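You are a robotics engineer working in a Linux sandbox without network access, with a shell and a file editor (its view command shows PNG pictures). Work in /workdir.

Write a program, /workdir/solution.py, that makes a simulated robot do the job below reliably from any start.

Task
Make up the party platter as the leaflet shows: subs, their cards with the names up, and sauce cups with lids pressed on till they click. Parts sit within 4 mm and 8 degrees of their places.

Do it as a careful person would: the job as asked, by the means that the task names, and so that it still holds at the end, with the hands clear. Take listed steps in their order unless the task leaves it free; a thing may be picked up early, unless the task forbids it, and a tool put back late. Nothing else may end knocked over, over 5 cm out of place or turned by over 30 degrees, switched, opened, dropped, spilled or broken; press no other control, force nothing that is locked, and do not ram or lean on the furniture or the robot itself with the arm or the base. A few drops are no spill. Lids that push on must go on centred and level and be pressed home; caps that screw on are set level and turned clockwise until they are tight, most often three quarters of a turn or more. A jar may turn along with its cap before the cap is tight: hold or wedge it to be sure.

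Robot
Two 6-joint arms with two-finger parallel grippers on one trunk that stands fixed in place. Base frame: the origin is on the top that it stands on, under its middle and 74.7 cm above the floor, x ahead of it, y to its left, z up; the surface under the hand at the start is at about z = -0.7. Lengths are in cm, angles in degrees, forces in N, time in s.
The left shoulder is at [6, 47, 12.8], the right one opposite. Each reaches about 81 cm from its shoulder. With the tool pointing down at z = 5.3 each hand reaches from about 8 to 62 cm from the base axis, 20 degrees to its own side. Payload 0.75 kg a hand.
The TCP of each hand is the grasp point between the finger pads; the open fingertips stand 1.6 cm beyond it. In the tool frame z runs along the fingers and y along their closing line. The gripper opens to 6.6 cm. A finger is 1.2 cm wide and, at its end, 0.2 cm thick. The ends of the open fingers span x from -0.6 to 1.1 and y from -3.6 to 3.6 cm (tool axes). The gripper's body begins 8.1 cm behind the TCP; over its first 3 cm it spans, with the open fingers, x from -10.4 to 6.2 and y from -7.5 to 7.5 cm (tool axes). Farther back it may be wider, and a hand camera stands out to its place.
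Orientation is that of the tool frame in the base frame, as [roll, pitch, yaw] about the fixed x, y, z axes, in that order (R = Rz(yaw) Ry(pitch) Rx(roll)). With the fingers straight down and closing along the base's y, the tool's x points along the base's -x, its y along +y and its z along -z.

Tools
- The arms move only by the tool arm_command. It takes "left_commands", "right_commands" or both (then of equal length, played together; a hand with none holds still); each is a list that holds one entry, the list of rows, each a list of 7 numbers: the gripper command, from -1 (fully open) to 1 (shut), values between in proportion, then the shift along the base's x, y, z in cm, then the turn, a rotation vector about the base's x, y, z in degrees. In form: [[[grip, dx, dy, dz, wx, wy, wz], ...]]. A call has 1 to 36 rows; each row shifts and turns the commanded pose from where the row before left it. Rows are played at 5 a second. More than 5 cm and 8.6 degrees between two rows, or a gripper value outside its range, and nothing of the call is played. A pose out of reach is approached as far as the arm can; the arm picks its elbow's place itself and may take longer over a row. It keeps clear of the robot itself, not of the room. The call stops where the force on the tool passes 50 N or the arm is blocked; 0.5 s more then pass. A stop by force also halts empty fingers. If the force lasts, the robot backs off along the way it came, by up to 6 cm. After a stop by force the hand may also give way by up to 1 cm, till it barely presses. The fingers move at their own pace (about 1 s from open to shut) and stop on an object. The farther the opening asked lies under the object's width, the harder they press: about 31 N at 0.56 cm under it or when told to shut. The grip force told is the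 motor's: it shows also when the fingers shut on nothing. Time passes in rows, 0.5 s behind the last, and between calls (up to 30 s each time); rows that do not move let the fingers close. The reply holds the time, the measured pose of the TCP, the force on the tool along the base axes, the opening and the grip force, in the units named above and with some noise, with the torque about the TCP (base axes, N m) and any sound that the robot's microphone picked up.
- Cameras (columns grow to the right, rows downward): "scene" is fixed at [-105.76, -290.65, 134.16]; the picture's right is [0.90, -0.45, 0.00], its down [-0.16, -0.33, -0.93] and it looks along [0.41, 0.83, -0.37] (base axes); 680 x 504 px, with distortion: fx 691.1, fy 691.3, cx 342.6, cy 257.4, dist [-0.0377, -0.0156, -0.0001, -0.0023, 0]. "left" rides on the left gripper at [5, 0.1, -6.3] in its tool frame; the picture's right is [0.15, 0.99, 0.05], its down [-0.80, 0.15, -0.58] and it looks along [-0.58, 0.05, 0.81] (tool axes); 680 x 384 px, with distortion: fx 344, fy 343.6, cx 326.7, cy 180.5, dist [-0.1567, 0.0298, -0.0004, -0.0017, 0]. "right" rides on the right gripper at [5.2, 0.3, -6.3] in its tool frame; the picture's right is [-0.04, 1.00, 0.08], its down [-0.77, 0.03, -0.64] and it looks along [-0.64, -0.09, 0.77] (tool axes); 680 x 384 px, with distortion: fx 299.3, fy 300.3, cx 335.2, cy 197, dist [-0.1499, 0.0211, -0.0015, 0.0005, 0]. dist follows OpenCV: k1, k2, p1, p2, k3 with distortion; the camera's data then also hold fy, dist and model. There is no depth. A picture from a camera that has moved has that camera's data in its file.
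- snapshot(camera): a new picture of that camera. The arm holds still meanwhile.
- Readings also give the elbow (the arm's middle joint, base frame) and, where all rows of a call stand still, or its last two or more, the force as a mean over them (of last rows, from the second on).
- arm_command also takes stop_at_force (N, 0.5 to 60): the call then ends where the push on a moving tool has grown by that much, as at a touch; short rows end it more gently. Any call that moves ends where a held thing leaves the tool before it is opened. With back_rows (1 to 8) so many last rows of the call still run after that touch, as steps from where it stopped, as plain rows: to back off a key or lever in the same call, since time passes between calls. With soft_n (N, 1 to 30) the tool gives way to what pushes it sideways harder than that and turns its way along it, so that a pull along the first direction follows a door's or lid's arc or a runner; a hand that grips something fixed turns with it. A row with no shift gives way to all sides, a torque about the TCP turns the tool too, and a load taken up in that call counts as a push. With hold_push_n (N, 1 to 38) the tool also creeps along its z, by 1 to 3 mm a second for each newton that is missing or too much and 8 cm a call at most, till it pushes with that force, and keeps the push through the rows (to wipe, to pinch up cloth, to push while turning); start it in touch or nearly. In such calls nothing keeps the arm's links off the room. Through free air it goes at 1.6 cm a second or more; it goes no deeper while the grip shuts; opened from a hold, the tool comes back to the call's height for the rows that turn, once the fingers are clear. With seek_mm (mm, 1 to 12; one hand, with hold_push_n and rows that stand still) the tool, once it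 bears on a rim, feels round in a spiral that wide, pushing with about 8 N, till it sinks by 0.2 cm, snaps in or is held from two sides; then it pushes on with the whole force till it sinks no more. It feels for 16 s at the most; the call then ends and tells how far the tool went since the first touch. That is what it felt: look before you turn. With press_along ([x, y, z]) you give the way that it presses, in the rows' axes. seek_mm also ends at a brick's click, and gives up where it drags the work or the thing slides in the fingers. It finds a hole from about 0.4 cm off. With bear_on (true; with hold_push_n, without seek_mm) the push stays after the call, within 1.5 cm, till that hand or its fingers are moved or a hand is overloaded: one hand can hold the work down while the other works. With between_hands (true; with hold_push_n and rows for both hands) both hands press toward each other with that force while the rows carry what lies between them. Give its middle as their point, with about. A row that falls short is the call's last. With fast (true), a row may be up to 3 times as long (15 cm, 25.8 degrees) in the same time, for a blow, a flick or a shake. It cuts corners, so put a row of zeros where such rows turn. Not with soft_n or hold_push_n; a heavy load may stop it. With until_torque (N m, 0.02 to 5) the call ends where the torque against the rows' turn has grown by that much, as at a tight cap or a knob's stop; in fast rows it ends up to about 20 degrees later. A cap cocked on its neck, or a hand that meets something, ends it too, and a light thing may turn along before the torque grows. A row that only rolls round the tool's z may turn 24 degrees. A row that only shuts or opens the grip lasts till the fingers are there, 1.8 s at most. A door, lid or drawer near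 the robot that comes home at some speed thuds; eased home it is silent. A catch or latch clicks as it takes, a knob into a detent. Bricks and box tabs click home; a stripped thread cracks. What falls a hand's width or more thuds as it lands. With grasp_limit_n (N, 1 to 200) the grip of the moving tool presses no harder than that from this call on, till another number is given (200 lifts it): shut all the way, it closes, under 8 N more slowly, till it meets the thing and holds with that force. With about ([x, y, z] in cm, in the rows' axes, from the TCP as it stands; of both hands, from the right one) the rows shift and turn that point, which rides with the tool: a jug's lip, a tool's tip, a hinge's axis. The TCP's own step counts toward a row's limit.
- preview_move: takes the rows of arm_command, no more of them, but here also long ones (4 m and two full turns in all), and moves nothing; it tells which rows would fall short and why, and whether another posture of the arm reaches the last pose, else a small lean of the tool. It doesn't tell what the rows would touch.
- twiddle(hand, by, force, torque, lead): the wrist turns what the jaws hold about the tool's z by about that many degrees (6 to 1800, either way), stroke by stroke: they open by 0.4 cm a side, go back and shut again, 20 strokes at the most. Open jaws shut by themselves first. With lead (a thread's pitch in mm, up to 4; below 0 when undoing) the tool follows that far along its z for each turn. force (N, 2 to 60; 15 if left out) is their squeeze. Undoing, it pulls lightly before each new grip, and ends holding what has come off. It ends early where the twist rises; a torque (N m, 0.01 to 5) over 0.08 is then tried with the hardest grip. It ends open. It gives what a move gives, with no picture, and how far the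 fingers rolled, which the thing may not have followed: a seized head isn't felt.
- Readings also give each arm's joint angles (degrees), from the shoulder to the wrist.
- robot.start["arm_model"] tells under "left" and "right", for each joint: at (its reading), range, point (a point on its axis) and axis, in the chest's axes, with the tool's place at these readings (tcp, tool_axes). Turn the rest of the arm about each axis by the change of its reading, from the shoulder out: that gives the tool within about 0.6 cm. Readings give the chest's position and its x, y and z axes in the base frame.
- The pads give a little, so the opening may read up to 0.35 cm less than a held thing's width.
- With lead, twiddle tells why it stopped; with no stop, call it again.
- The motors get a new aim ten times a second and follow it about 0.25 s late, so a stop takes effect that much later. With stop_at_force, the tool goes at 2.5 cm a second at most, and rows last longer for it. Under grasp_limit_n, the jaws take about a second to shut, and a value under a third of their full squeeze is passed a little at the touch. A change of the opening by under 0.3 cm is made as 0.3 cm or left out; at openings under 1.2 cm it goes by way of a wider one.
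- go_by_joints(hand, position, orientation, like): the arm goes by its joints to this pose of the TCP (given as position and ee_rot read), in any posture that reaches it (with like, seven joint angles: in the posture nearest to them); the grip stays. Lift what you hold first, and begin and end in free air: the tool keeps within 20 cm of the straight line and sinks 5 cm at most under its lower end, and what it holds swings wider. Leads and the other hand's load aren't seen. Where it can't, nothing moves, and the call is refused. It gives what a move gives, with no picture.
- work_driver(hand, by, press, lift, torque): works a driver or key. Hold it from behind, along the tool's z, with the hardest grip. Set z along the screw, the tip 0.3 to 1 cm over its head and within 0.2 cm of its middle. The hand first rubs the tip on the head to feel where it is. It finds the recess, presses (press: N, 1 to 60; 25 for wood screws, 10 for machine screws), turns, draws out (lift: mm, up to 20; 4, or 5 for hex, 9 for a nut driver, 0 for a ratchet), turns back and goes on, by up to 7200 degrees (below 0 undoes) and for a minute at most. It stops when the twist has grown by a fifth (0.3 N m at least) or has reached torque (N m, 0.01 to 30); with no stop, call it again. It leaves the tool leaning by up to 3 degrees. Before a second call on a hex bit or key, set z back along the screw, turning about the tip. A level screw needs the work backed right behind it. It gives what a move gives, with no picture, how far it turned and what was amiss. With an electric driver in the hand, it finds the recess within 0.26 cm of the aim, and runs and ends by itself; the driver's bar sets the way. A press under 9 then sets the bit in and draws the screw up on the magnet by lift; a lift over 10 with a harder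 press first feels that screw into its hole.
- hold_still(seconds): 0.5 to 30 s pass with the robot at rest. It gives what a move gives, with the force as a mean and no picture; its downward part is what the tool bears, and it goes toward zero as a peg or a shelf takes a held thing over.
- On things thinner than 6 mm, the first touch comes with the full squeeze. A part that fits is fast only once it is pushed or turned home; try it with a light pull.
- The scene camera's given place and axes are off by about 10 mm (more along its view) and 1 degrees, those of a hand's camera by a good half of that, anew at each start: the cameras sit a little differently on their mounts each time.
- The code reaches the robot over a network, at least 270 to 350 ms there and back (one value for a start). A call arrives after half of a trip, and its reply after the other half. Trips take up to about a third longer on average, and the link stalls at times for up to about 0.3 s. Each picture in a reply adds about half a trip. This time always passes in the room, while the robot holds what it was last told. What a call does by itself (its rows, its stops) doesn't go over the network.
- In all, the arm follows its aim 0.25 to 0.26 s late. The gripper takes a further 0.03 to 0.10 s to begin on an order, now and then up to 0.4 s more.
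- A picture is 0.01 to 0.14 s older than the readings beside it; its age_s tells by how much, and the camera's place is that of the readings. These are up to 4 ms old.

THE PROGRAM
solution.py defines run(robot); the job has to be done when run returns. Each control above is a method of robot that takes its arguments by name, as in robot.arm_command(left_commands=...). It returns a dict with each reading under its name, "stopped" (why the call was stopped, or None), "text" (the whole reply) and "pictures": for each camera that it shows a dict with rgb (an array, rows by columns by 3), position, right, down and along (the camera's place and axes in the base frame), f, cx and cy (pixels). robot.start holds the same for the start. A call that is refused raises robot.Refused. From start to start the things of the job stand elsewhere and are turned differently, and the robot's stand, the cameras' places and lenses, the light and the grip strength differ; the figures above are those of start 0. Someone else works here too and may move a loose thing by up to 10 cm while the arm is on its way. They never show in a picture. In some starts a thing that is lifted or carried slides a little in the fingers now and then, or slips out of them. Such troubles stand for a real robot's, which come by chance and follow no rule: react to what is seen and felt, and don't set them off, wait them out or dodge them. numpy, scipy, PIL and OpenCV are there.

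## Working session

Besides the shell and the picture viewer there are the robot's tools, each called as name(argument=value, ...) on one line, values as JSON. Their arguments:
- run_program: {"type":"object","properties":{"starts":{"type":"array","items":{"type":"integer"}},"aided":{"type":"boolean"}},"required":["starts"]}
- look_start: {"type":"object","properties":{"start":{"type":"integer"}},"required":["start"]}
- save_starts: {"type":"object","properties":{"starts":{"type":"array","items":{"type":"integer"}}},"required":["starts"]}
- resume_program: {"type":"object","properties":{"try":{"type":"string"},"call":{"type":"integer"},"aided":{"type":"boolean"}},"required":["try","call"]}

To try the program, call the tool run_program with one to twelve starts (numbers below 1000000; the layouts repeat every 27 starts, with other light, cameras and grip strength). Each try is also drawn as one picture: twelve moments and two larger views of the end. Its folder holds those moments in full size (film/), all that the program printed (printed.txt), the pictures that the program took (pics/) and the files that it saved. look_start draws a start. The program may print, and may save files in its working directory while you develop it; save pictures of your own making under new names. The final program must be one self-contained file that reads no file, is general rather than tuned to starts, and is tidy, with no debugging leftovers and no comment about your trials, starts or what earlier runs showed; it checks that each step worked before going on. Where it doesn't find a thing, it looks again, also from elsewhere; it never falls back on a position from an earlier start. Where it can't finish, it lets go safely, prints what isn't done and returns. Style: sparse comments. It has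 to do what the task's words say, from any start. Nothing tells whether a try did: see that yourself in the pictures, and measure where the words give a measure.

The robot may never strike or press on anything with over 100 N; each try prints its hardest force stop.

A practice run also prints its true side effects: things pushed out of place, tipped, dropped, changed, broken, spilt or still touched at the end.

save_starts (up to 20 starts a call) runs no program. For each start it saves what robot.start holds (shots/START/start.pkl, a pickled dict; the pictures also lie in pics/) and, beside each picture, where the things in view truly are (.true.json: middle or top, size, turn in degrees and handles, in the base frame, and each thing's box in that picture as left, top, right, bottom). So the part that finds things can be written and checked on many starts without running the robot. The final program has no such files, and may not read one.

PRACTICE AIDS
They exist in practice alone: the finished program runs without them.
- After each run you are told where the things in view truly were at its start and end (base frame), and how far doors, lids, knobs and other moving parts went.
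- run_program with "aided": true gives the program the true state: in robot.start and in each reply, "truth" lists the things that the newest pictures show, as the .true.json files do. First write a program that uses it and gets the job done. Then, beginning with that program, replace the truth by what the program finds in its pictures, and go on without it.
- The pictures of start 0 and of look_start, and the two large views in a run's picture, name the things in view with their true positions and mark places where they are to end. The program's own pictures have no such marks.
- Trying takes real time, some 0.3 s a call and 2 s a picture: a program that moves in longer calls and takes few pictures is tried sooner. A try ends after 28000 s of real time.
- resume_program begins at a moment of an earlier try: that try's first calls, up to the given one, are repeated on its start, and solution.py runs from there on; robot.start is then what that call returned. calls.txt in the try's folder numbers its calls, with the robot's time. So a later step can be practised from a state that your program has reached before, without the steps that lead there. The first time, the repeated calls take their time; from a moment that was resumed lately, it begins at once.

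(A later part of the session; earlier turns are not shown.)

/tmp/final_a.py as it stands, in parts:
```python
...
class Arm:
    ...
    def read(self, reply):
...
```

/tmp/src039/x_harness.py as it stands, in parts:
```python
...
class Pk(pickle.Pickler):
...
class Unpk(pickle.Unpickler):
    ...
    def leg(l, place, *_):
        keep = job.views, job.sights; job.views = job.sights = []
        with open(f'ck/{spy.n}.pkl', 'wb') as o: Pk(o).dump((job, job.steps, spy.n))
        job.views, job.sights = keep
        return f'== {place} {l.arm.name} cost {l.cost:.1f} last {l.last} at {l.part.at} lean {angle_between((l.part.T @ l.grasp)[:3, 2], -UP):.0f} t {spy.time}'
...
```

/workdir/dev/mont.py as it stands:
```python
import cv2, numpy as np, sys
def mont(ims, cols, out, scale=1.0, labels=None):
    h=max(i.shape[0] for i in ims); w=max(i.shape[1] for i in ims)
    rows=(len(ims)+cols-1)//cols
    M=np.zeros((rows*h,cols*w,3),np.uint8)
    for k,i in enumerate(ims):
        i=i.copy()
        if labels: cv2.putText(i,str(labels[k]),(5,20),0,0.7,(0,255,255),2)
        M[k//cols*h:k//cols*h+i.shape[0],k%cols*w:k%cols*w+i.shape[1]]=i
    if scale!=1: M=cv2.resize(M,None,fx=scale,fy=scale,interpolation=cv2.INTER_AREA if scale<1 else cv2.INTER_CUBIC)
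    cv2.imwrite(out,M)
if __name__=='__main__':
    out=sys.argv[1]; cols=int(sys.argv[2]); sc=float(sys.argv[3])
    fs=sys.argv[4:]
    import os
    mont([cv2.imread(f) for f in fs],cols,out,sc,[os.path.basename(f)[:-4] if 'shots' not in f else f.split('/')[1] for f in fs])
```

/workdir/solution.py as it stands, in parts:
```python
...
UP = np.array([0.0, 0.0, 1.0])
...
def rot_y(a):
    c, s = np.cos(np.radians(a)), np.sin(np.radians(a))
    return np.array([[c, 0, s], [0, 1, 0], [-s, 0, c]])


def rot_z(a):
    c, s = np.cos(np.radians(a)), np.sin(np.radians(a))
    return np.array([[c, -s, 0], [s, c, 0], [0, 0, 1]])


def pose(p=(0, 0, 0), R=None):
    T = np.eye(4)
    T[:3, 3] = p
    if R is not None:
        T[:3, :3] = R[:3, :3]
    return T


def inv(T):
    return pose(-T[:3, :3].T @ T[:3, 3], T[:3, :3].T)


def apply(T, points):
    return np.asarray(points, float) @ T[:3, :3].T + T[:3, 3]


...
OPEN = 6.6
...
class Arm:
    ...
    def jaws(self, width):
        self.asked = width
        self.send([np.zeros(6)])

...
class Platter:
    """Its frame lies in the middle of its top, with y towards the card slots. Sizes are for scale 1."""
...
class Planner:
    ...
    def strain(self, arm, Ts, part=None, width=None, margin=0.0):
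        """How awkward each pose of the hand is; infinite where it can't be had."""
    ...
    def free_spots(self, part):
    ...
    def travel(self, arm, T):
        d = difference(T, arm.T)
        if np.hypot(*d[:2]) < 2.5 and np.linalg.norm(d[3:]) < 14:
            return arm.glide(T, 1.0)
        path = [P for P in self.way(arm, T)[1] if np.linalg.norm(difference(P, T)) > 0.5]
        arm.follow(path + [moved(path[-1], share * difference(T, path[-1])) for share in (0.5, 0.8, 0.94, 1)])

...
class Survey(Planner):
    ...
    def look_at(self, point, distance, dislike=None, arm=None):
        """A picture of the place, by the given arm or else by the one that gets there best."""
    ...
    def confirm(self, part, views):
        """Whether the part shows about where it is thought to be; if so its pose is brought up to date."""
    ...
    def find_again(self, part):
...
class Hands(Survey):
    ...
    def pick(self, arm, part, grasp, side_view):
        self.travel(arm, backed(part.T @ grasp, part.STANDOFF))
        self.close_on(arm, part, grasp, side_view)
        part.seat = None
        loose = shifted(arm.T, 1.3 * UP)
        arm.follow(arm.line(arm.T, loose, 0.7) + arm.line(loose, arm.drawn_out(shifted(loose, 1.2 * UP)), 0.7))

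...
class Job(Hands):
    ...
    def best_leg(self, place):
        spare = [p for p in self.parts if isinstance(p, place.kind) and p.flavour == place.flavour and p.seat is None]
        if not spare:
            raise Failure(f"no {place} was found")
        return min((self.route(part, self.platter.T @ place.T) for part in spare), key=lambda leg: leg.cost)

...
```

```bash
cd /workdir; ls runs/041_start221; ls runs/041_start221/pics | tail -75 | tr '\n' ' '; grep -n "held thing\|stopped" runs/041_start221/calls.txt | head; tail -130 runs/041_start221/calls.txt | cut -c1-150 | head -40
```

```text
calls.txt
film
film.png
pics
printed.txt
solution.py
528_right.png 530_right.json 530_right.png 532_right.json 532_right.png 534_right.json 534_right.png 538_left.json 538_left.png 540_left.json 540_left.png 542_left.json 542_left.png 544_left.json 544_left.png 546_left.json 546_left.png 548_left.json 548_left.png 551_right.json 551_right.png 553_right.json 553_right.png 555_right.json 555_right.png 557_right.json 557_right.png 559_right.json 559_right.png 561_right.json 561_right.png 565_left.json 565_left.png 567_left.json 567_left.png 569_left.json 569_left.png 571_left.json 571_left.png 573_left.json 573_left.png 575_left.json 575_left.png 577_left.json 577_left.png 579_left.json 579_left.png 581_left.json 581_left.png 583_left.json 583_left.png 585_left.json 585_left.png 588_right.json 588_right.png 590_right.json 590_right.png 592_right.json 592_right.png 594_right.json 594_right.png 597_right.json 597_right.png 599_right.json 599_right.png 601_right.json 601_right.png 603_right.json 603_right.png 605_right.json 605_right.png 607_right.json 607_right.png 609_right.json 609_right.png 426 845.9 s arm_command
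427 847.2 s arm_command
428 848.9 s arm_command
429 850.1 s arm_command
430 851.9 s arm_command
431 852.9 s arm_command
432 853.1 s snapshot
433 853.6 s snapshot
434 860.0 s arm_command
435 864.2 s arm_command
436 864.5 s snapshot
437 870.7 s arm_command
438 872.1 s arm_command
439 872.5 s snapshot
440 873.9 s arm_command
441 876.2 s arm_command
442 878.9 s arm_command
443 880.0 s arm_command
444 881.9 s arm_command
445 886.9 s arm_command
446 893.0 s arm_command
447 893.3 s snapshot
448 893.8 s snapshot
449 896.5 s arm_command
450 897.9 s arm_command
451 899.9 s arm_command
452 901.7 s arm_command
453 902.9 s arm_command
454 904.7 s arm_command
455 905.7 s arm_command
456 906.0 s snapshot
457 906.5 s snapshot
458 912.7 s arm_command
459 916.6 s arm_command
460 916.9 s snapshot
461 923.2 s arm_command
462 923.5 s snapshot
463 925.1 s arm_command
464 927.5 s arm_command
465 929.9 s arm_command
```

View /workdir/runs/041_start221/film.png

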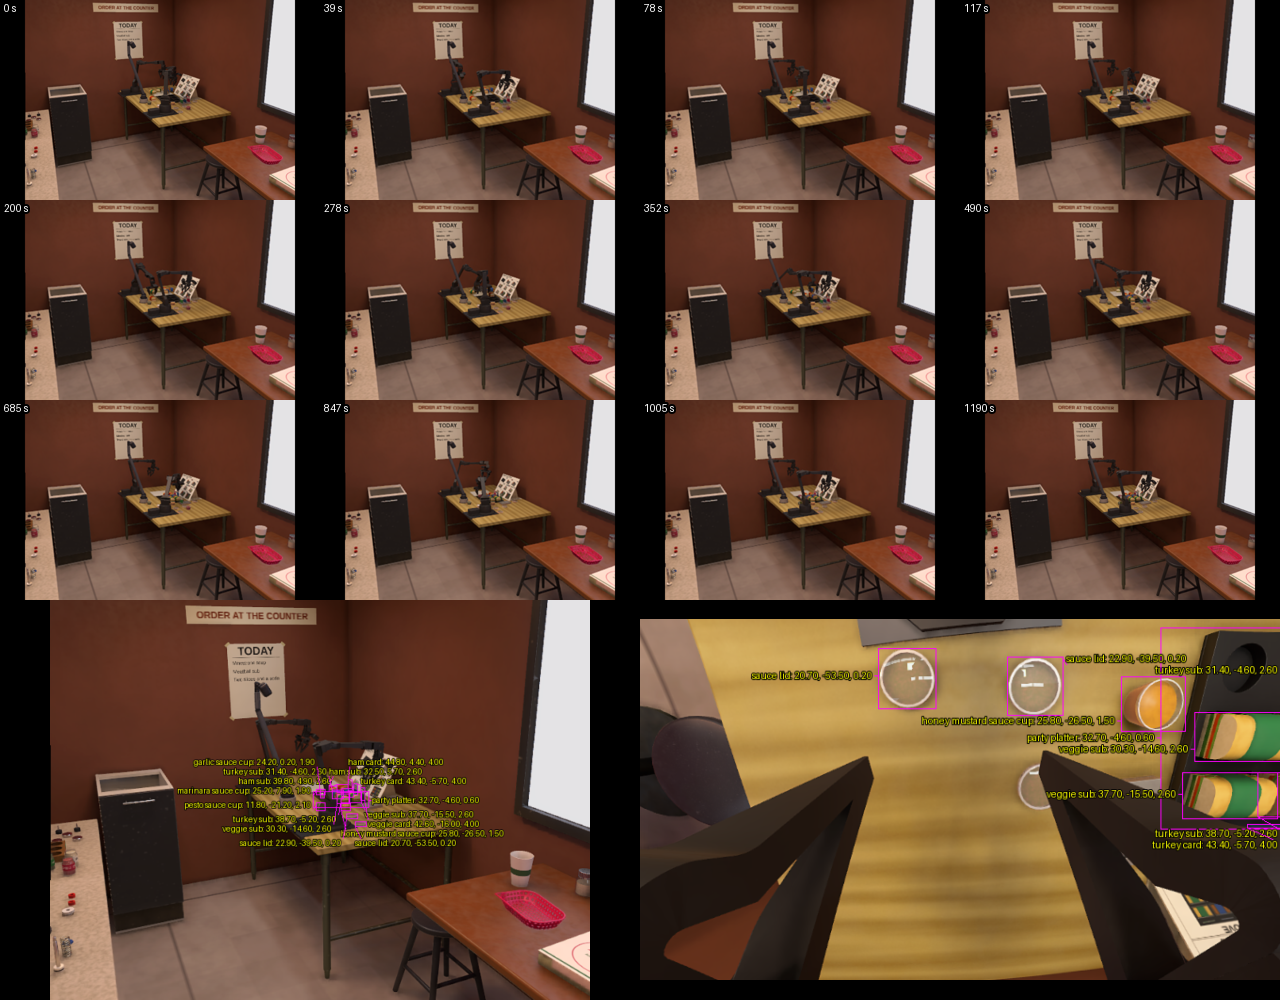

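```bash
cd /workdir; ls runs/041_start221/pics/*.png | tail -48 | head -14 | tr '\n' ' '; python3 dev/mont.py /tmp/m.png 3 0.7 $(ls runs/041_start221/pics/*.png | tail -44 | head -9); sed -n 465,485p runs/041_start221/calls.txt
```

```text
runs/041_start221/pics/486_right.png runs/041_start221/pics/489_right.png runs/041_start221/pics/498_left.png runs/041_start221/pics/499_right.png runs/041_start221/pics/507_right.png runs/041_start221/pics/508_left.png runs/041_start221/pics/511_right.png runs/041_start221/pics/513_right.png runs/041_start221/pics/524_right.png runs/041_start221/pics/526_right.png runs/041_start221/pics/528_right.png runs/041_start221/pics/530_right.png runs/041_start221/pics/532_right.png runs/041_start221/pics/534_right.png 465 929.9 s arm_command
466 931.1 s arm_command
467 932.9 s arm_command
468 937.2 s arm_command
469 938.8 s arm_command
470 940.0 s arm_command
471 943.7 s arm_command
472 944.0 s snapshot
473 951.0 s arm_command
474 951.3 s snapshot
475 956.2 s arm_command
476 956.5 s snapshot
477 964.4 s arm_command
478 964.7 s snapshot
479 979.0 s arm_command
480 979.3 s snapshot
481 985.2 s arm_command
482 985.5 s snapshot
483 1004.9 s arm_command
484 1007.5 s arm_command
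485 1007.8 s snapshot
```

View /tmp/m.png

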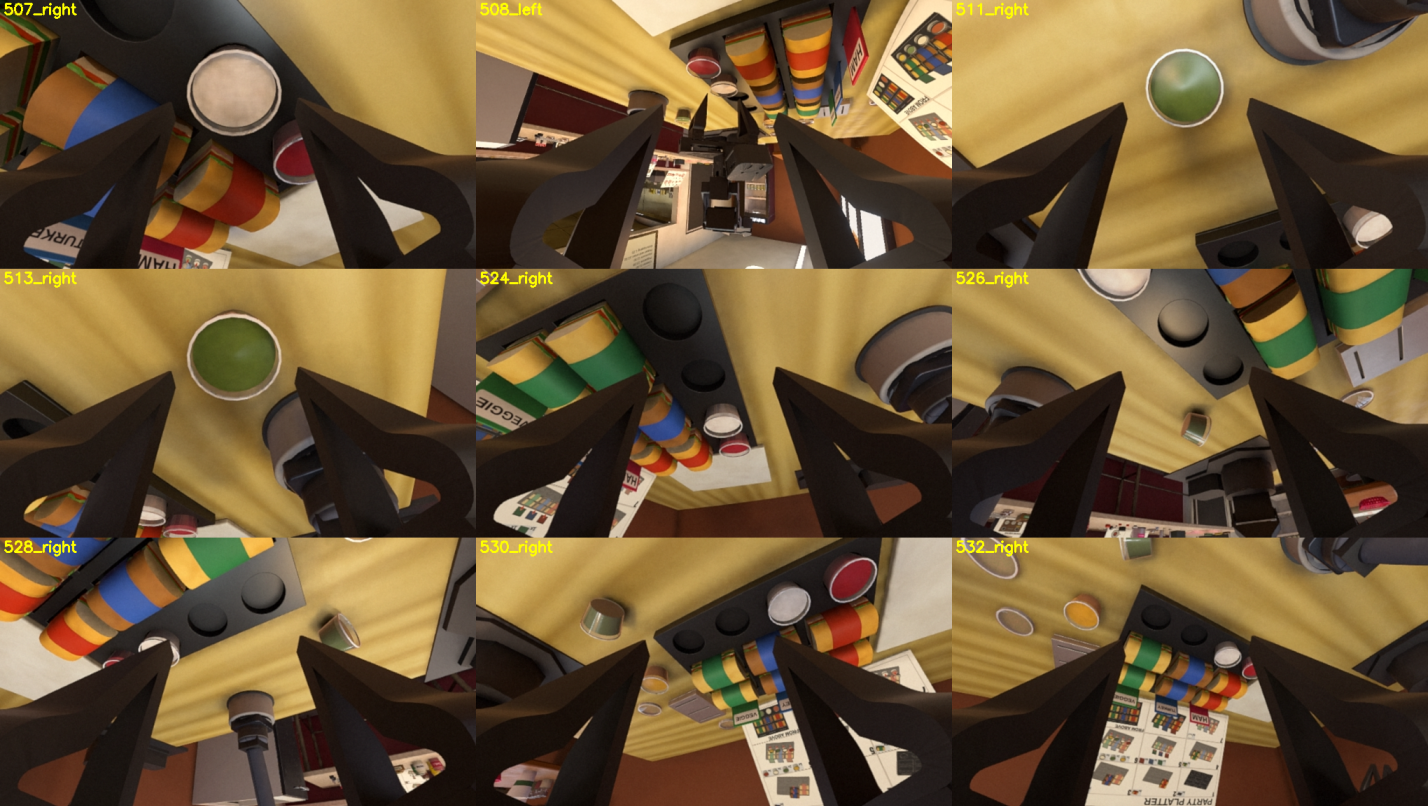

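```bash
cd /workdir; cat src/x_harness.py; ls runs | cut -c1-3 | uniq -c | tr '\n' ' '; for d in runs/0[2-4]*; do [ -f $d/out.txt ] && grep -n -B6 "!! stopped.*held thing" $d/out.txt | grep -E "pick|held thing|hand_over" | tail -6 | sed "s|^|$(basename $d) |" | cut -c1-130; done
```

```text
import pickle, time, sys, os, traceback
class Spy:
    def __init__(s, robot):
        s.robot, s.start, s.n, s.last, s.time = robot, robot.start, 0, [], 0
        s.log, s.rows, s.seen = open('log.txt', 'w', 1), [], []
    def __getattr__(s, n):
        if n == 'Refused': return s.robot.Refused
        def f(**k):
            r = getattr(s.robot, n)(**k); s.n += 1
            s.rows += sum((b[0] for a, b in k.items() if 'commands' in a), [])
            if r.get('truth') and n == 'snapshot': s.last = r['truth']; s.seen = s.seen[-30:] + [s.last]
            s.time = r.get('time_s') or s.time
            heard = r['text'].partition('heard:')[2].partition('\n')[0]
            if r['stopped'] or heard or 'out of reach' in r['text']: print(s.n, '  !!' if r['stopped'] or 'snap' not in heard else '  ', r['stopped'], heard, 'out of reach' in r['text'] or '')
            print(s.n, n, {a: (len(b[0]), round(b[0][0][0], 2)) if 'commands' in a else b for a, b in k.items()}, r['stopped'], ' | '.join(l for l in r['text'].split('\n') if not l.startswith(('chest', 'left_elbow', 'right_elbow'))), file=s.log)
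            return r
        return f

class Pk(pickle.Pickler):
    def persistent_id(s, o):
        if isinstance(o, Spy): return 'spy'
        if isinstance(o, type) and globals().get(o.__name__) is o and o.__module__ == Spy.__module__: return o.__name__
class Unpk(pickle.Unpickler):
    def persistent_load(s, n): return s.spy if n == 'spy' else globals()[n]

def instrument(spy, job):
    spy.job = job; os.makedirs('ov', exist_ok=True); os.makedirs('ck', exist_ok=True)
    rec, moves = open('rec.pkl', 'wb'), open('moves.pkl', 'wb')
    def truth(p, T):
        kind = type(p).__name__.lower(); tp = [t for t in spy.last if 'platter' in t['name']]
        if tp and not hasattr(job, 'gauge'): job.gauge = job.platter.solid().T[:3, 3] - tp[0]['centre']
        g = getattr(job, 'gauge', 0)
        t = min((t for t in spy.last if t['name'].endswith(kind) and (kind == 'platter' or t['name'].startswith(p.flavour or ''))), key=lambda t: np.linalg.norm(t['centre'] - T[:3, 3]), default=None)
        if not t or np.linalg.norm(t['centre'] - T[:3, 3]) > 4 and kind == 'lid': return ''
        return f"| err {T[:3, 3] - g - t['centre']} yaw {wrap(bearing(T[:3, 0]) - t['yaw'], 180) * (not isinstance(p, Round)):.0f} tilt {angle_between(T[:3, 2], UP):.0f}/{t['tilt']}"
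    look0 = Arm.look
    def look(a):
        v = look0(a); v.n = spy.n; return v
    Arm.look = look
    fit0, last = fit_edges, []
    def fe(views, model, T, *a, **k):
        f = fit0(views, model, T, *a, **k); last.append((views, model, T, f)); del last[:-40]; return f
    globals()['fit_edges'] = fe
    def fitlog(name):
        f0 = getattr(Job, name)
        def f(s, *a, **k):
            last.clear()
            try: return f0(s, *a, **k)
            finally:
                for views, model, _, fit in (last[-len(a[0]):] if name == 'platter_in' else [max(last, key=lambda l: l[3].merit + 1e3 * (l[3].T is getattr(a[0], 'load', a[0]).T))] if last else []):
                    T = last[0][2]; p = job.platter if name == 'platter_in' else getattr(a[0], 'load', a[0])
                    print(spy.n, '   ', name, p if isinstance(p, Part) else '', views[0].hand[0], len(last), fit.hits, round(fit.share, 2), difference(fit.T, T), truth(p, fit.T @ pose(-0.89 * p.scale * UP) if p is job.platter else fit.T))
                    for v in views:
                        im = np.ascontiguousarray(v.rgb[..., ::-1])
                        for TT, col in ((T, (255, 0, 255)), (fit.T, (255, 255, 0))):
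                            for e, *_ in model(v, apply(inv(TT), v.T[:3, 3])):
                                P = apply(TT, e.points)
                                for q in v.project(P)[v.sees(P)]: cv2.circle(im, tuple(np.round(q * 8).astype(int)), 9, col, -1, cv2.LINE_AA, 3)
                        cv2.imwrite(f'ov/{v.n:04d}_{name}.jpg', im)
                    Pk(rec).dump(dict(name=name, n=spy.n, part=p, T0=T, fit=fit, truth=spy.last, gauge=getattr(job, 'gauge', 0), platter=job.platter, parts=job.parts,
                                      views=[{k: (cv2.imencode('.png', x)[1] if k == 'free' else x) for k, x in v.__dict__.items() if k not in ('layers', 'grey', 'rgb')} for v in views])); rec.flush()
        setattr(Job, name, f)
    for name in FITS: fitlog(name)
    def say(name, fmt):
        f0 = getattr(job, name)
        def f(s, *a, **k):
            t = fmt(*a, **k)
            if t is not None: print(spy.n, name, t)
            return f0(*a, **k)
        setattr(Job, name, f)
    def leg(l, place, *_):
        keep = job.views, job.sights; job.views = job.sights = []
        with open(f'ck/{spy.n}.pkl', 'wb') as o: Pk(o).dump((job, job.steps, spy.n))
        job.views, job.sights = keep
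        return f'== {place} {l.arm.name} cost {l.cost:.1f} last {l.last} at {l.part.at} lean {angle_between((l.part.T @ l.grasp)[:3, 2], -UP):.0f} t {spy.time}'
    say('make_leg', leg)
    for name in ('find_again', 'find_platter_again', 'hand_over', 'look_round', 'set_aside'): say(name, lambda *a, **k: '')
    say('release', lambda a: f'w {a.width}')
    follow0 = Arm.follow
    def follow(a, path, rest=1, free=True, push=0.0, **k):
        q0, aim0, spy.rows = a.q, a.aim, []
        try: follow0(a, path, rest, free, push, **k)
        finally: pickle.dump(dict(n=spy.n, hand=a.name, q0=q0, aim0=aim0, want=a.motor(np.array(path)), q=a.q, aim=a.aim, rows=spy.rows, free=free, push=push, play=a.play.copy(), force=a.force, stopped=a.reply['stopped'] or 'out of reach' in a.reply['text'], load=a.load and type(a.load).__name__), moves); moves.flush()
        d = difference(a.T, path[-1])
        if not free or np.linalg.norm(d[:3]) > 0.7: print(spy.n, '      move' + ' OFF' * free, len(path), d, 'F', a.force.round(), push or '')
    Arm.follow = follow

def final(spy, job):
    seen = {}
    for t in sum(spy.seen, []):
        seen = {k: o for k, o in seen.items() if o['name'] != t['name'] or np.linalg.norm(np.subtract(o['centre'], t['centre'])) > 3}
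        seen[t['name'], tuple(t['centre'])] = t
    tp = [t for t in seen.values() if 'platter' in t['name']][0]; P = inv(pose(tp['centre'], rot_z(tp['yaw']))); out = []
    for place in sum(job.steps, []):
        bed = (place.under or place).bed[:3, 3]; nm = place.kind.__name__.lower()
        t = min((t for t in seen.values() if t['name'].endswith(nm) and t['name'].startswith(place.flavour or '')), key=lambda t: np.linalg.norm(apply(P, t['centre']) - bed), default=None)
        out.append(t and f"{nm[:2]}{np.linalg.norm((apply(P, t['centre']) - bed)[:2]) * 10:.1f}" + (f"/t{t['tilt']}" if t['tilt'] > 3 else ''))
    print('FINAL', *out)

FITS = ('confirm', 'check_hold', 'platter_in')
run0 = run
def run(robot):
    np.set_printoptions(precision=2, suppress=True, linewidth=200)
    real = sys.stdout; sys.stdout = open('out.txt', 'w', 1); spy = Spy(robot); t0 = time.time()
    prepare0, review0 = Job.prepare, Job.review
    def prepare(job):
        if not RESUME:
            pickle.dump(robot.start, open('start.pkl', 'wb')); prepare0(job)
            print('scale', round(job.platter.scale, 3), len(job.parts), 'parts')
        instrument(spy, job)
        if 'EXP' in globals(): EXP(job, spy); raise Failure('experiment over')
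    def review(job):
        print(spy.n, 'review'); spy.seen = []
        return review0(job)
    def resumed(job, robot):
        u = Unpk(open(RESUME, 'rb')); u.spy = spy; old, steps, spy.n = u.load(); job.__dict__.update(old.__dict__, steps=steps, reserved=[])
    Job.prepare, Job.review = prepare, review
    if RESUME: Job.__init__ = resumed
    try:
        run0(spy)
        print('DONE', spy.n, spy.time, round(time.time() - t0), round(time.process_time()))
        print(open('out.txt').read().split('\n')[-3][:70], file=real)
        if spy.last: final(spy, spy.job)
    except Exception as e:
        traceback.print_exc(file=sys.stdout); print('FAILED', repr(e), file=real)
      1 002       1 004       1 005       6 006       2 007       4 008       2 009       9 013       9 014       9 015       1 016       1 017       1 018       1 019       1 020       1 021       1 022       1 023       1 024       1 025       6 026       1 027       6 028       1 029      12 030       8 031       1 032       1 033       1 034       1 035       1 036       1 037       1 038      12 039      12 040      12 041 027_start6 41:122   !! stopped in row 4 (left hand): the held thing left the tool; the commanded pose is now the measured one  
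027_start6 49:130   !! stopped in row 1 (left hand): the held thing left the tool; the commanded pose is now the measured one  
028_start2 6:121   !! stopped in row 6 (left hand): the held thing left the tool; the commanded pose is now the measured one  
030_start2 233:596   !! stopped in row 29 (right hand): the held thing left the tool; the commanded pose is now the measured one  
030_start3 566:1549   !! stopped in row 6 (right hand): the held thing left the tool; the commanded pose is now the measured one  
031_start2 6:118   !! stopped in row 8 (left hand): the held thing left the tool; the commanded pose is now the measured one  
031_start2 221:542   !! stopped in row 6 (right hand): the held thing left the tool; the commanded pose is now the measured one  
031_start91 6:121   !! stopped in row 5 (left hand): the held thing left the tool; the commanded pose is now the measured one  
032_start6 5:117   !! stopped in row 4 (left hand): the held thing left the tool; the commanded pose is now the measured one  
032_start6 10:126   !! stopped in row 4 (left hand): the held thing left the tool; the commanded pose is now the measured one  
032_start6 15:136   !! stopped in row 4 (right hand): the held thing left the tool; the commanded pose is now the measured one  
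039_start123 48:194   !! stopped in row 5 (left hand): the held thing left the tool; the commanded pose is now the measured one  
040_start121 6:120   !! stopped in row 16 (left hand): the held thing left the tool; the commanded pose is now the measured one  
040_start133 6:121   !! stopped in row 8 (left hand): the held thing left the tool; the commanded pose is now the measured one  
040_start133 26:164   !! stopped in row 10 (right hand): the held thing left the tool; the commanded pose is now the measured one 
040_start133 240:616   !! stopped in row 8 (right hand): the held thing left the tool; the commanded pose is now the measured one 
```

```bash
cd /workdir; python3 - <<'E'
import glob,re
for d in sorted(glob.glob('runs/0[1-4]*')):
    try: L=open(d+'/out.txt').read().split('\n')
    except: continue
    last=''
    for i,l in enumerate(L):
        if 'make_leg' in l: last=l
        if '!! stopped' in l and 'held thing' in l:
            nxt=[x for x in L[i+1:i+14] if 'make_leg' in x][:1]
            print(d[5:], last[:95], '| n', l.split()[0], l.split('row')[1][:4], '->', nxt[0].split('at')[-1][:40] if nxt else None)
E
```

```text
027_start6  | n 122  4 ( -> None
027_start6  | n 130  1 ( -> None
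028_start2 109 make_leg == ham sub left cost 1.4 last True at [40.65 27.44  2.98] lean 9 t 163.6 | n 121  6 ( ->  [37.55 41.84  1.93] lean 9 t 225.3
030_start2 583 make_leg == lid of the marinara cup right cost 0.8 last True at [ 45.45 -58.85  -0.36] lean | n 596  29  ->  [ 27.13 -33.68  -0.29] lean 0 t 1298.6
030_start3 1536 make_leg == lid of the marinara cup right cost 0.9 last True at [ 25.99 -28.45   0.22] lea | n 1549  6 ( ->  [ 49.9  -25.17   0.16] lean 1 t 2881.1
031_start2 109 make_leg == ham sub left cost 1.0 last True at [40.68 27.45  2.95] lean 9 t 163.1 | n 118  8 ( ->  [40.05 27.34  2.9 ] lean 9 t 223.5
031_start2 533 make_leg == honey mustard cup right cost 5.9 last True at [ 18.37 -50.5    1.11] lean 45 t  | n 542  6 ( ->  [ 18.47 -50.36   1.01] lean 36 t 1138.4
031_start91 109 make_leg == ham sub left cost 0.3 last True at [17.03 17.21  2.13] lean 1 t 158.1 | n 121  5 ( ->  [17.77 26.97  2.11] lean 1 t 220.6
032_start6 109 make_leg == ham sub left cost 0.5 last True at [19.77 32.16  3.06] lean 0 t 0 | n 117  4 ( ->  [50.14 30.51  2.74] lean 13 t 187.8
032_start6 117 make_leg == turkey sub left cost 2.3 last True at [50.14 30.51  2.74] lean 13 t 187.8 | n 126  4 ( ->  [17.95  6.69  1.8 ] lean 0 t 208.8
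032_start6 126 make_leg == veggie sub right cost 0.6 last True at [17.95  6.69  1.8 ] lean 0 t 208.8 | n 136  4 ( -> None
039_start123 184 make_leg == turkey sub left cost 1.7 last True at [25.35 52.63  3.24] lean 4 t 352.6 | n 194  5 ( ->  [23.65 53.36  3.24] lean 8 t 398.3
040_start121 109 make_leg == ham sub left cost 0.4 last True at [19.23 28.37  1.76] lean 2 t 157.9 | n 120  16  ->  [40.05 12.57  3.48] lean 3 t 228.2
040_start133 109 make_leg == ham sub left cost 1.3 last True at [32.71 37.08  2.51] lean 10 t 160.9 | n 121  8 ( ->  [34.83 36.65  2.6 ] lean 7 t 231.3
040_start133 152 make_leg == ham sub right cost 1.4 last True at [20.84 -9.54  1.69] lean 0 t 282.6 | n 164  10  ->  [39.66 -0.96  2.91] lean 27 t 327.8
040_start133 602 make_leg == lid of the marinara cup right cost 0.6 last True at [ 49.31 -46.93  -0.29] lean | n 616  8 ( ->  [ 49.43 -48.2   -0.31] lean 0 t 1316.5
```

```bash
cd /workdir; for d in runs/03[2-8]* runs/02[79]*; do echo "## $d"; sed -n '/^def EXP/,$p' $d/solution.py | head -24; done | cut -c1-200 | head -90; cat build.sh; cat dev/common.py; grep -n "make_leg.*cup\|make_leg.*lid" runs/040_start122/out.txt runs/040_start131/out.txt | cut -c1-150
```

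```text
## runs/032_start6
def EXP(job, spy):
    def close_on(self, arm, part, grasp, side_view):
        arm.settle(backed(part.T @ grasp, part.STANDOFF), 0.15, 1)
        self.confirm(part, [arm.look(), side_view])
        arm.glide(part.T @ grasp, 0.5, free=False, rest=2)
        for limit in (4.0, 200):
            out = []
            for k in range(5):
                arm.jaws(2 * part.half[1] + 0.1 - 0.31 * k, limit)
                f = arm.reply[arm.name + '_grip_force']; w = arm.width
                arm.send([np.zeros(6)] * 3)
                out.append(f"{arm.asked:.2f}:{w}/{f},{arm.width}/{arm.reply[arm.name + '_grip_force']}")
                if f > (3.6 if limit < 9 else 3): break
            print('GRIP', limit, round(2 * part.half[1], 2), *out)
            arm.jaws(OPEN)
        arm.glide(backed(arm.T, 5), 1)
        raise Mishap('x')
    Job.close_on = close_on
    for step in job.steps[:3]:
        with suppress(Mishap): job.advance(step[0])
## runs/033_start91
## runs/034_start91
## runs/035_start91
## runs/036_start91
## runs/037_start91
## runs/038_start91
## runs/027_start6
def EXP(job, steps, spy):
    import re
    arm = job.arms[0]; L = []
    def rows(path, A):
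        out = []
        for B in path: out.append([-1, *map(float, difference(B, A))]); A = B
        return out
    for target, swing in (('base', 40), ('base', -10), ('trunk', 0)):
      for z, yaw, pitch in ((1, 0, 0), (4, 0, 0), (8, 0, 0), (13, 0, 0), (4, 45, 0), (4, 90, 0), (8, 90, 0), (8, -70, 0), (4, 135, 0), (4, 0, -25), (8, 60, -20), (4, 0, 20)):
        if target == 'base':
            path = [arm.spot(swing, out, z, yaw, pitch) for out in [28] + list(np.arange(22, 8, -0.6))]
        else:
            path = [pose((out, 2, z), downward(-yaw, pitch)) for out in [28] + list(np.arange(20, 4, -0.7))]
        lead = arm.arc(arm.aim, path[0])[::-4][::-1]
        r = spy.robot.preview_move(left_commands=[rows(lead + path, arm.aim)])
        m = re.search(r'row (\d+): ([^;]*)', r['text'])
        if not m: print(target, z, yaw, pitch, r['text'][:100]); continue
        T = (lead + path)[int(m[1]) - 1]; P, R = arm.spheres(T[None])
        g = gaps(P, R, job.robot_solids()[:4])[0]; k = (job.robot_solids()[g.argmin()].distance(P[0]) - R).argmin()
        print(target, swing, z, yaw, pitch, m[2][-20:], round(np.hypot(*(T[:2, 3] - (arm.kin.shoulder[:2] if target == 'base' else 0))), 1), g.round(1), k, arm.kin.inverse(T).round()[1:3])
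    sub = min((p for p in job.parts if isinstance(p, Sub)), key=lambda p: np.linalg.norm(p.at - (32, 33, 3)))
    leg = job.route(sub, job.platter.T @ steps[0][0].T); arm = leg.arm
    Sub.SQUEEZE = 2
    job.pick(arm, sub, leg.grasp, job.look_at(sub.at, 15, None, arm))
## runs/029_start4
#!/bin/bash
# build.sh [RUN CALL]
cd /workdir; (cat src/[a-w]_*.py src/x_harness.py; if [ -n "$1" ]; then echo "RESUME = '/workdir/runs/$1/ck/$2.pkl'"; else echo "RESUME = None"; fi) > solution.py; python3 -m py_compile solution.py; rm -rf __pycache__
import sys, pickle, glob, json, os
sys.path.insert(0,'/workdir/dev')
from mont import mont
for _f in sorted(glob.glob('/workdir/src/[a-w]_*.py')):
    exec(compile(open(_f).read(),_f,'exec'))
np.set_printoptions(precision=2,suppress=True,linewidth=200)
def load(run):
    L=pickle.load(open(f'/workdir/runs/{run}/log.pkl','rb'))
    return L
def bgr(rgb): return np.ascontiguousarray(rgb[...,::-1])
def Tcam(c): return pose(c['position'],Rotation.from_matrix(np.c_[c['right'],c['down'],c['along']]).as_matrix())
def Tread(r,h): return pose(r[h+'_position'],Rotation.from_euler('xyz',r[h+'_ee_rot'],degrees=True).as_matrix())
def proj(c,T,P):
    Q=apply(inv(T),P); x=Q[...,0]/Q[...,2]; y=Q[...,1]/Q[...,2]
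    k1,k2,p1,p2,k3=c['dist']; r2=x*x+y*y; g=1+k1*r2+k2*r2*r2
    return np.stack([(x*g+2*p1*x*y+p2*(r2+2*x*x))*c['f']+c['cx'],(y*g+p1*(r2+2*y*y)+2*p2*x*y)*c['fy']+c['cy']],-1)
class _R: pass
def world(run):
    L=load(run); r=_R(); r.start=L['start']
    arms=[Arm(r,h) for h in HANDS]
    for a,e in zip(arms,L['errors']): a.set_errors(e)
    views=[]
    for d in L['views']:
        v=View.__new__(View); v.__dict__.update(d); v.layers={}; v.grey=as_bytes(v.rgb.astype(np.float32).mean(2)); v.free=np.ones(v.grey.shape,np.uint8)
        arms[HANDS.index(v.hand)].locate(v); views.append(v)
    return L,arms,views,Platter(*L['platter'])
def runs(p): return sorted((os.path.basename(d) for d in glob.glob(f'/workdir/runs/{p}_start*')),key=lambda s:int(s.split('start')[1]))
def truths(L,pl):
    tp=[t for t in L['truth'] if 'platter' in t['name']][0]
    off=pl.T[:3,3]-tp['centre']-np.array([0,0,pl.HEIGHT*pl.scale/2])
    return [dict(t,c=np.array(t['centre'])+off) for t in L['truth']]
def draw(im,v,model,T,col=(0,255,255),k=1):
    for e,*_ in model(v,apply(inv(T),v.T[:3,3])):
        P=apply(T,e.points)
        for p in v.project(P)[v.sees(P)]: cv2.circle(im,tuple(np.round(((p+.5)*k-.5)*8).astype(int)),10,col,-1,cv2.LINE_AA,3)
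class Unpk(pickle.Unpickler):
    def persistent_load(s, n): return None if n == 'spy' else globals()[n]
def picture_of(run, n, cache={}):
    if run not in cache:
        cache[run]={}
        for h in HANDS:
            shots=[int(l.split()[0]) for l in open(f'/workdir/runs/{run}/log.txt') if l.split()[1]=='snapshot' and h in l]
            files=sorted(glob.glob(f'/workdir/runs/{run}/pics/*_{h}.png'),key=lambda f:int(os.path.basename(f).split('_')[0]))
            cache[run].update(zip(shots,files[-len(shots):]))
    return np.ascontiguousarray(cv2.imread(cache[run][n])[...,::-1])
def records(run):
    f=open(f'/workdir/runs/{run}/rec.pkl','rb'); seen={}
    while True:
        try: r=Unpk(f).load()
        except EOFError: return
        if r['name']=='platter_in': seen.setdefault(r['n'],r['fit'].T)
        r['P']=seen.get(r['n']); r['run']=run
        yield r
def views_of(r):
    out=[]
    for d in r['views']:
        v=View.__new__(View); v.__dict__.update(d); v.rgb=picture_of(r['run'],v.n); v.layers={}; v.grey=as_bytes(v.rgb.astype(np.float32).mean(2)); v.free=cv2.imdecode(d['free'],0); out.append(v)
    return out
def checkpoint(run,n):
    return Unpk(open(f'/workdir/runs/{run}/ck/{n}.pkl','rb')).load()
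def moves(run):
    f=open(f'/workdir/runs/{run}/moves.pkl','rb')
    while True:
        try: yield pickle.load(f)
        except EOFError: return
def view_at(job,run,n,cache={}):
    if run not in cache:
        cache[run]={}
        for h in HANDS:
            shots=[int(l.split()[0]) for l in open(f'/workdir/runs/{run}/log.txt') if l.split()[1]=='snapshot' and h in l]
            files=sorted(glob.glob(f'/workdir/runs/{run}/pics/*_{h}.png'),key=lambda f:int(os.path.basename(f).split('_')[0]))
            cache[run].update(zip(shots,files[-len(shots):]))
    if n not in cache[run]: return None
    f=cache[run][n]; h=f[:-4].split('_')[-1]; j=json.load(open(f[:-3]+'json')); j['rgb']=cv2.imread(f)[...,::-1]
    arm=job.arms[HANDS.index(h)]; r=_R(); r.snapshot=lambda camera:{'pictures':{h:j}}; arm.robot=r; arm.width=6.45
    v=arm.look(); v.n=n; return v
runs/040_start122/out.txt:147:418 make_leg == marinara cup left cost 3.5 last True at [  1.94 -19.84   1.26] lean 36 t 834.3
runs/040_start122/out.txt:160:448 make_leg == garlic cup left cost 1.8 last True at [ 25.59 -12.78   1.27] lean 18 t 895.9
runs/040_start122/out.txt:173:480 make_leg == pesto cup left cost 0.6 last True at [14.2  -8.44  1.28] lean 1 t 962.7
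runs/040_start122/out.txt:186:505 make_leg == honey mustard cup right cost 0.4 last True at [ 32.43 -28.04   1.23] lean 0 t 1013.0
runs/040_start122/out.txt:200:534 make_leg == lid of the marinara cup right cost 5.0 last False at [ 46.85 -41.27  -0.18] lean 0 t 1069.2
runs/040_start122/out.txt:208:556 make_leg == lid of the marinara cup left cost 1.0 last True at [17.9  -0.03 -0.  ] lean 0 t 1121.2
runs/040_start122/out.txt:223:587 make_leg == lid of the garlic cup right cost 3.4 last True at [ 22.48 -27.61  -0.18] lean 27 t 1183.3
runs/040_start122/out.txt:237:623 make_leg == lid of the pesto cup right cost 2.7 last True at [ 58.07 -15.37  -0.21] lean 18 t 1252.8
runs/040_start122/out.txt:251:660 make_leg == lid of the honey mustard cup right cost 2.6 last True at [ 16.35 -35.1   -0.17] lean 27 t 1341.6
runs/040_start131/out.txt:173:475 make_leg == marinara cup right cost 0.4 last True at [  7.9  -25.59   1.45] lean 0 t 1037.6
runs/040_start131/out.txt:187:505 make_leg == garlic cup right cost 1.6 last True at [ 19.56 -55.64   1.34] lean 18 t 1099.5
runs/040_start131/out.txt:200:528 make_leg == pesto cup right cost 0.4 last True at [15.39 -7.4   1.41] lean 0 t 1153.2
runs/040_start131/out.txt:213:553 make_leg == honey mustard cup right cost 0.5 last True at [ 60.14 -49.28   1.28] lean 0 t 1204.0
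runs/040_start131/out.txt:227:576 make_leg == lid of the marinara cup right cost 0.8 last True at [ 47.11 -57.67  -0.04] lean 0 t 1256.9
runs/040_start131/out.txt:241:606 make_leg == lid of the garlic cup right cost 0.8 last True at [ 31.28 -66.31  -0.04] lean 0 t 1324.0
runs/040_start131/out.txt:255:639 make_leg == lid of the pesto cup right cost 0.8 last True at [ 53.46 -66.61  -0.01] lean 0 t 1393.3
runs/040_start131/out.txt:269:671 make_leg == lid of the honey mustard cup right cost 0.9 last True at [ 24.06 -40.79   0.03] lean 1 t 1462.0
```

```bash
cd /workdir; python3 - <<'E'
import cv2,numpy as np
ims=[]
for n,(x,y) in (('526',(349,226)),('528',(485,133)),('530',(183,115)),('532',(263,40))):
    im=cv2.imread(f'runs/041_start221/pics/{n}_right.png')[y-40:y+40,x-40:x+40]
    ims.append(cv2.resize(im,None,fx=4,fy=4,interpolation=cv2.INTER_CUBIC))
cv2.imwrite('/tmp/m.png',np.hstack(ims))
E
```

```text
(no output)
```

View /tmp/m.png

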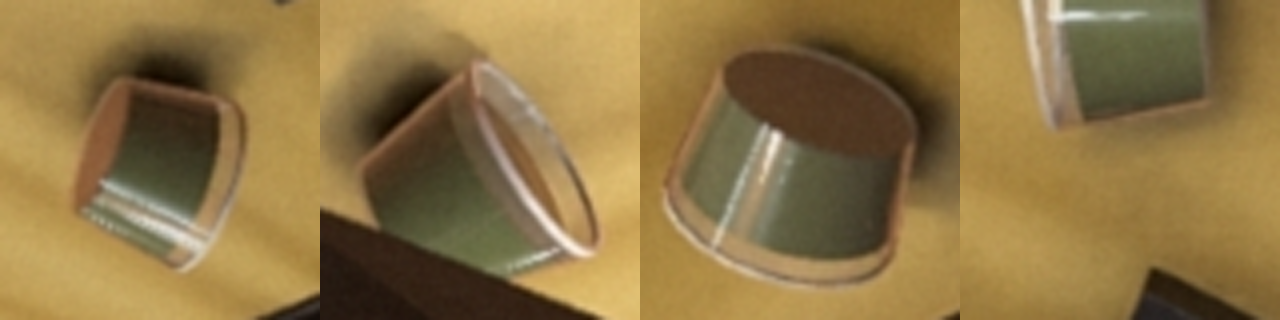

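```bash
cd /workdir; cat > dev/exp_drop.py <<'E'

def EXP(job, spy):
    rnd = np.random.default_rng(1)
    def pick_out(self, part, views, radius, heights=(0,)):
        if len(views) == 6:
            t = [t for t in sum(spy.seen[-6:], []) if t['name'].startswith(part.flavour)][-1]
            print('DATA', [v.n for v in views], t)
            keep = job.views, job.sights; job.views = job.sights = []
            with open(f'ck/{spy.n}.pkl', 'wb') as o: Pk(o).dump((job, (part, [v.n for v in views], t), spy.n))
            part.T = pose(t['centre'] + job.gauge)
            return True
    Job.pick_out = pick_out
    for k, step in enumerate(job.steps[4:8]):
        place = step[0]; leg = job.best_leg(place); arm, part = leg.arm, leg.part
        side = job.look_at(part.at, 15, None, arm); before = part.T
        job.confirm(part, [side]); part.T = pose(part.at, before)
        job.pick(arm, part, leg.grasp, side)
        spots = job.free_spots(part) if k < 2 else [apply(job.platter.T, np.multiply(Platter.WELLS[w], part.scale) + [*rnd.normal(size=2), 0]) for w in ((0, 1), (2, 3))[k - 2]]
        Ts = np.array([pose(s + 6 * UP, rot_z(a) @ rot_y(58) @ rot_z(b)) for s in spots for a in range(0, 360, 20) for b in range(0, 360, 20)]) @ inv(arm.hold)
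        c = job.strain(arm, Ts, part) + 3 * rnd.random(len(Ts))
        job.travel(arm, Ts[c.argmin()])
        arm.load = None
        with suppress(Blocked): arm.jaws(OPEN)
        job.find_again(part)
E
./build.sh 040_start131 475; cat dev/exp_drop.py >> solution.py; python3 dev/mont.py /tmp/m.png 4 0.4 $(for d in runs/040_*; do ls $d/pics/*_right.png | tail -1; done); ls -d runs/040_*;  grep -m1 "make_leg.*cup" runs/040_*/out.txt | cut -c1-90
```

```text
runs/040_start112
runs/040_start115
runs/040_start116
runs/040_start118
runs/040_start121
runs/040_start122
runs/040_start124
runs/040_start126
runs/040_start127
runs/040_start131
runs/040_start133
runs/040_start134
runs/040_start112/out.txt:459 make_leg == marinara cup right cost 0.7 last True at [ 13.28
runs/040_start115/out.txt:429 make_leg == marinara cup right cost 0.6 last True at [ 17.45
runs/040_start116/out.txt:461 make_leg == marinara cup left cost 0.6 last True at [16.88  
runs/040_start118/out.txt:489 make_leg == marinara cup right cost 1.8 last True at [ 25.84
runs/040_start121/out.txt:458 make_leg == marinara cup right cost 2.6 last True at [ 27.93
runs/040_start122/out.txt:418 make_leg == marinara cup left cost 3.5 last True at [  1.94 
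runs/040_start124/out.txt:456 make_leg == marinara cup right cost 0.7 last True at [ 36.93
runs/040_start126/out.txt:454 make_leg == marinara cup right cost 4.4 last False at [ 42.4
runs/040_start127/out.txt:432 make_leg == marinara cup left cost 3.0 last True at [ 24.44 
runs/040_start131/out.txt:475 make_leg == marinara cup right cost 0.4 last True at [  7.9 
runs/040_start133/out.txt:492 make_leg == marinara cup right cost 0.9 last True at [ 10.73
runs/040_start134/out.txt:474 make_leg == marinara cup right cost 3.1 last True at [ 15.07
```

resume_program(try="040_start131", call=475, aided=true)

```text
start 131: the program ran to its end; ended at 1309 s after 103 calls; force stops 0; side effects: none; picture: runs/042_start131/film.png
truly, at the start (base frame, cm): party platter middle [38.4, -19.6, 0.6], turned -90.0 degrees; ham sub middle [31.9, 37.9, 2.3], turned 11.0 degrees; ham sub middle [14.9, 14.6, 2.3], turned -77.0 degrees; ham card middle [39.8, -45.4, 4.1], turned 101.0 degrees; turkey sub middle [49.0, 17.4, 3.0], turned -15.0 degrees; turkey sub middle [45.8, 26.9, 3.1], turned -25.0 degrees; turkey card middle [35.1, -46.3, 4.1], turned 101.0 degrees; veggie sub middle [40.8, 9.2, 3.5], turned -35.0 degrees; veggie sub middle [26.7, 17.2, 3.5], turned -80.0 degrees; veggie card middle [44.4, -44.5, 4.1], turned 101.0 degrees; marinara sauce cup middle [7.7, -25.7, 1.5], turned 12.0 degrees; garlic sauce cup middle [19.3, -55.8, 1.5], turned -46.0 degrees; pesto sauce cup middle [15.3, -7.5, 1.5], turned -99.0 degrees; honey mustard sauce cup middle [59.9, -49.6, 1.5], turned 148.0 degrees; sauce lid middle [30.9, -66.5, 0.3], turned -68.0 degrees; sauce lid middle [53.1, -67.0, 0.3], turned -33.0 degrees
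truly, at the end (base frame, cm): party platter middle [38.4, -19.6, 0.6], turned -90.0 degrees; ham sub middle [44.5, -9.3, 2.7], turned 90.0 degrees; ham sub middle [37.1, -9.2, 2.7], turned 89.0 degrees; ham card middle [49.6, -9.3, 4.1], turned 90.0 degrees; turkey sub middle [37.1, -19.5, 2.7], turned -90.0 degrees; turkey sub middle [44.5, -19.8, 2.7], turned -91.0 degrees; turkey card middle [49.5, -19.6, 4.1], turned -90.0 degrees; veggie sub middle [37.1, -29.9, 2.7], turned -90.0 degrees; veggie sub middle [44.6, -29.9, 2.7], turned -90.0 degrees; veggie card middle [49.4, -29.9, 4.1], turned -90.0 degrees; marinara sauce cup middle [10.8, 1.5, 1.5], turned 5.0 degrees; garlic sauce cup middle [11.4, -18.8, 1.5], turned 17.0 degrees; pesto sauce cup middle [29.5, -8.0, 2.9], turned -62.0 degrees; honey mustard sauce cup middle [29.3, -23.5, 2.9], turned -179.0 degrees; sauce lid middle [30.9, -66.5, 0.3], turned -68.0 degrees; sauce lid middle [53.1, -67.0, 0.3], turned -33.0 degrees
Not done: marinara cup, garlic cup, pesto cup, honey mustard cup, lid
```

View /tmp/m.png

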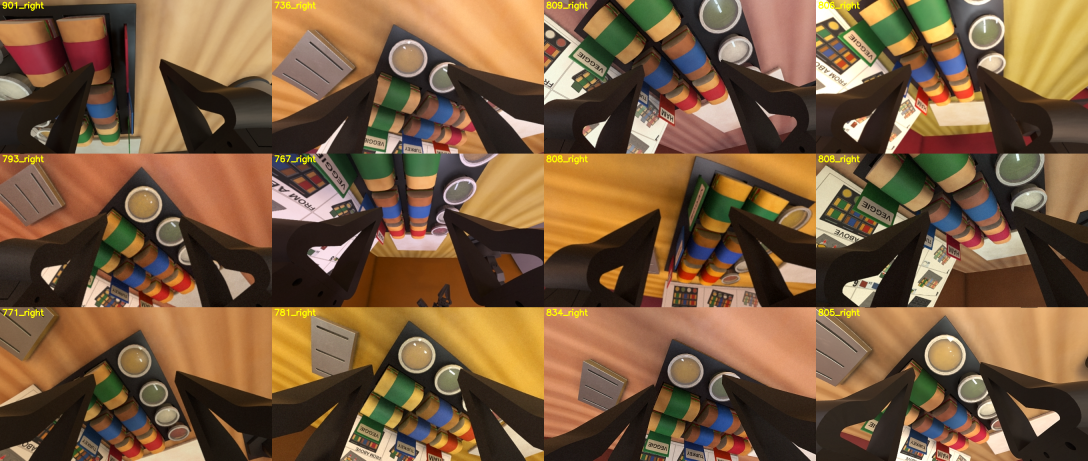

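```bash
cd /workdir; grep DATA runs/042_start131/out.txt | cut -c1-330; python3 dev/mont.py /tmp/m.png 3 0.7 $(ls runs/042_start131/pics/*.png | tail -6)
```

```text
DATA [492, 495, 498, 500, 502, 504] {'name': 'marinara sauce cup', 'centre': [10.8, 1.5, 1.5], 'size': [5.4, 5.4, 3.6], 'yaw': 5.0, 'tilt': 0, 'foot_top_z': [-0.2, 3.3]}
DATA [518, 520, 522, 524, 526, 528] {'name': 'garlic sauce cup', 'centre': [11.4, -18.8, 1.5], 'size': [5.4, 5.4, 3.6], 'yaw': 17.0, 'tilt': 0, 'foot_top_z': [-0.2, 3.3]}
DATA [544, 546, 548, 550, 552, 554] {'name': 'pesto sauce cup', 'centre': [29.5, -8.0, 2.9], 'size': [5.4, 5.4, 3.6], 'yaw': -62.0, 'tilt': 56, 'foot_top_z': [-0.6, 6.5]}
DATA [567, 569, 571, 573, 575, 577] {'name': 'honey mustard sauce cup', 'centre': [29.3, -23.5, 2.9], 'size': [5.4, 5.4, 3.6], 'yaw': -179.0, 'tilt': 56, 'foot_top_z': [-0.7, 6.5]}
```

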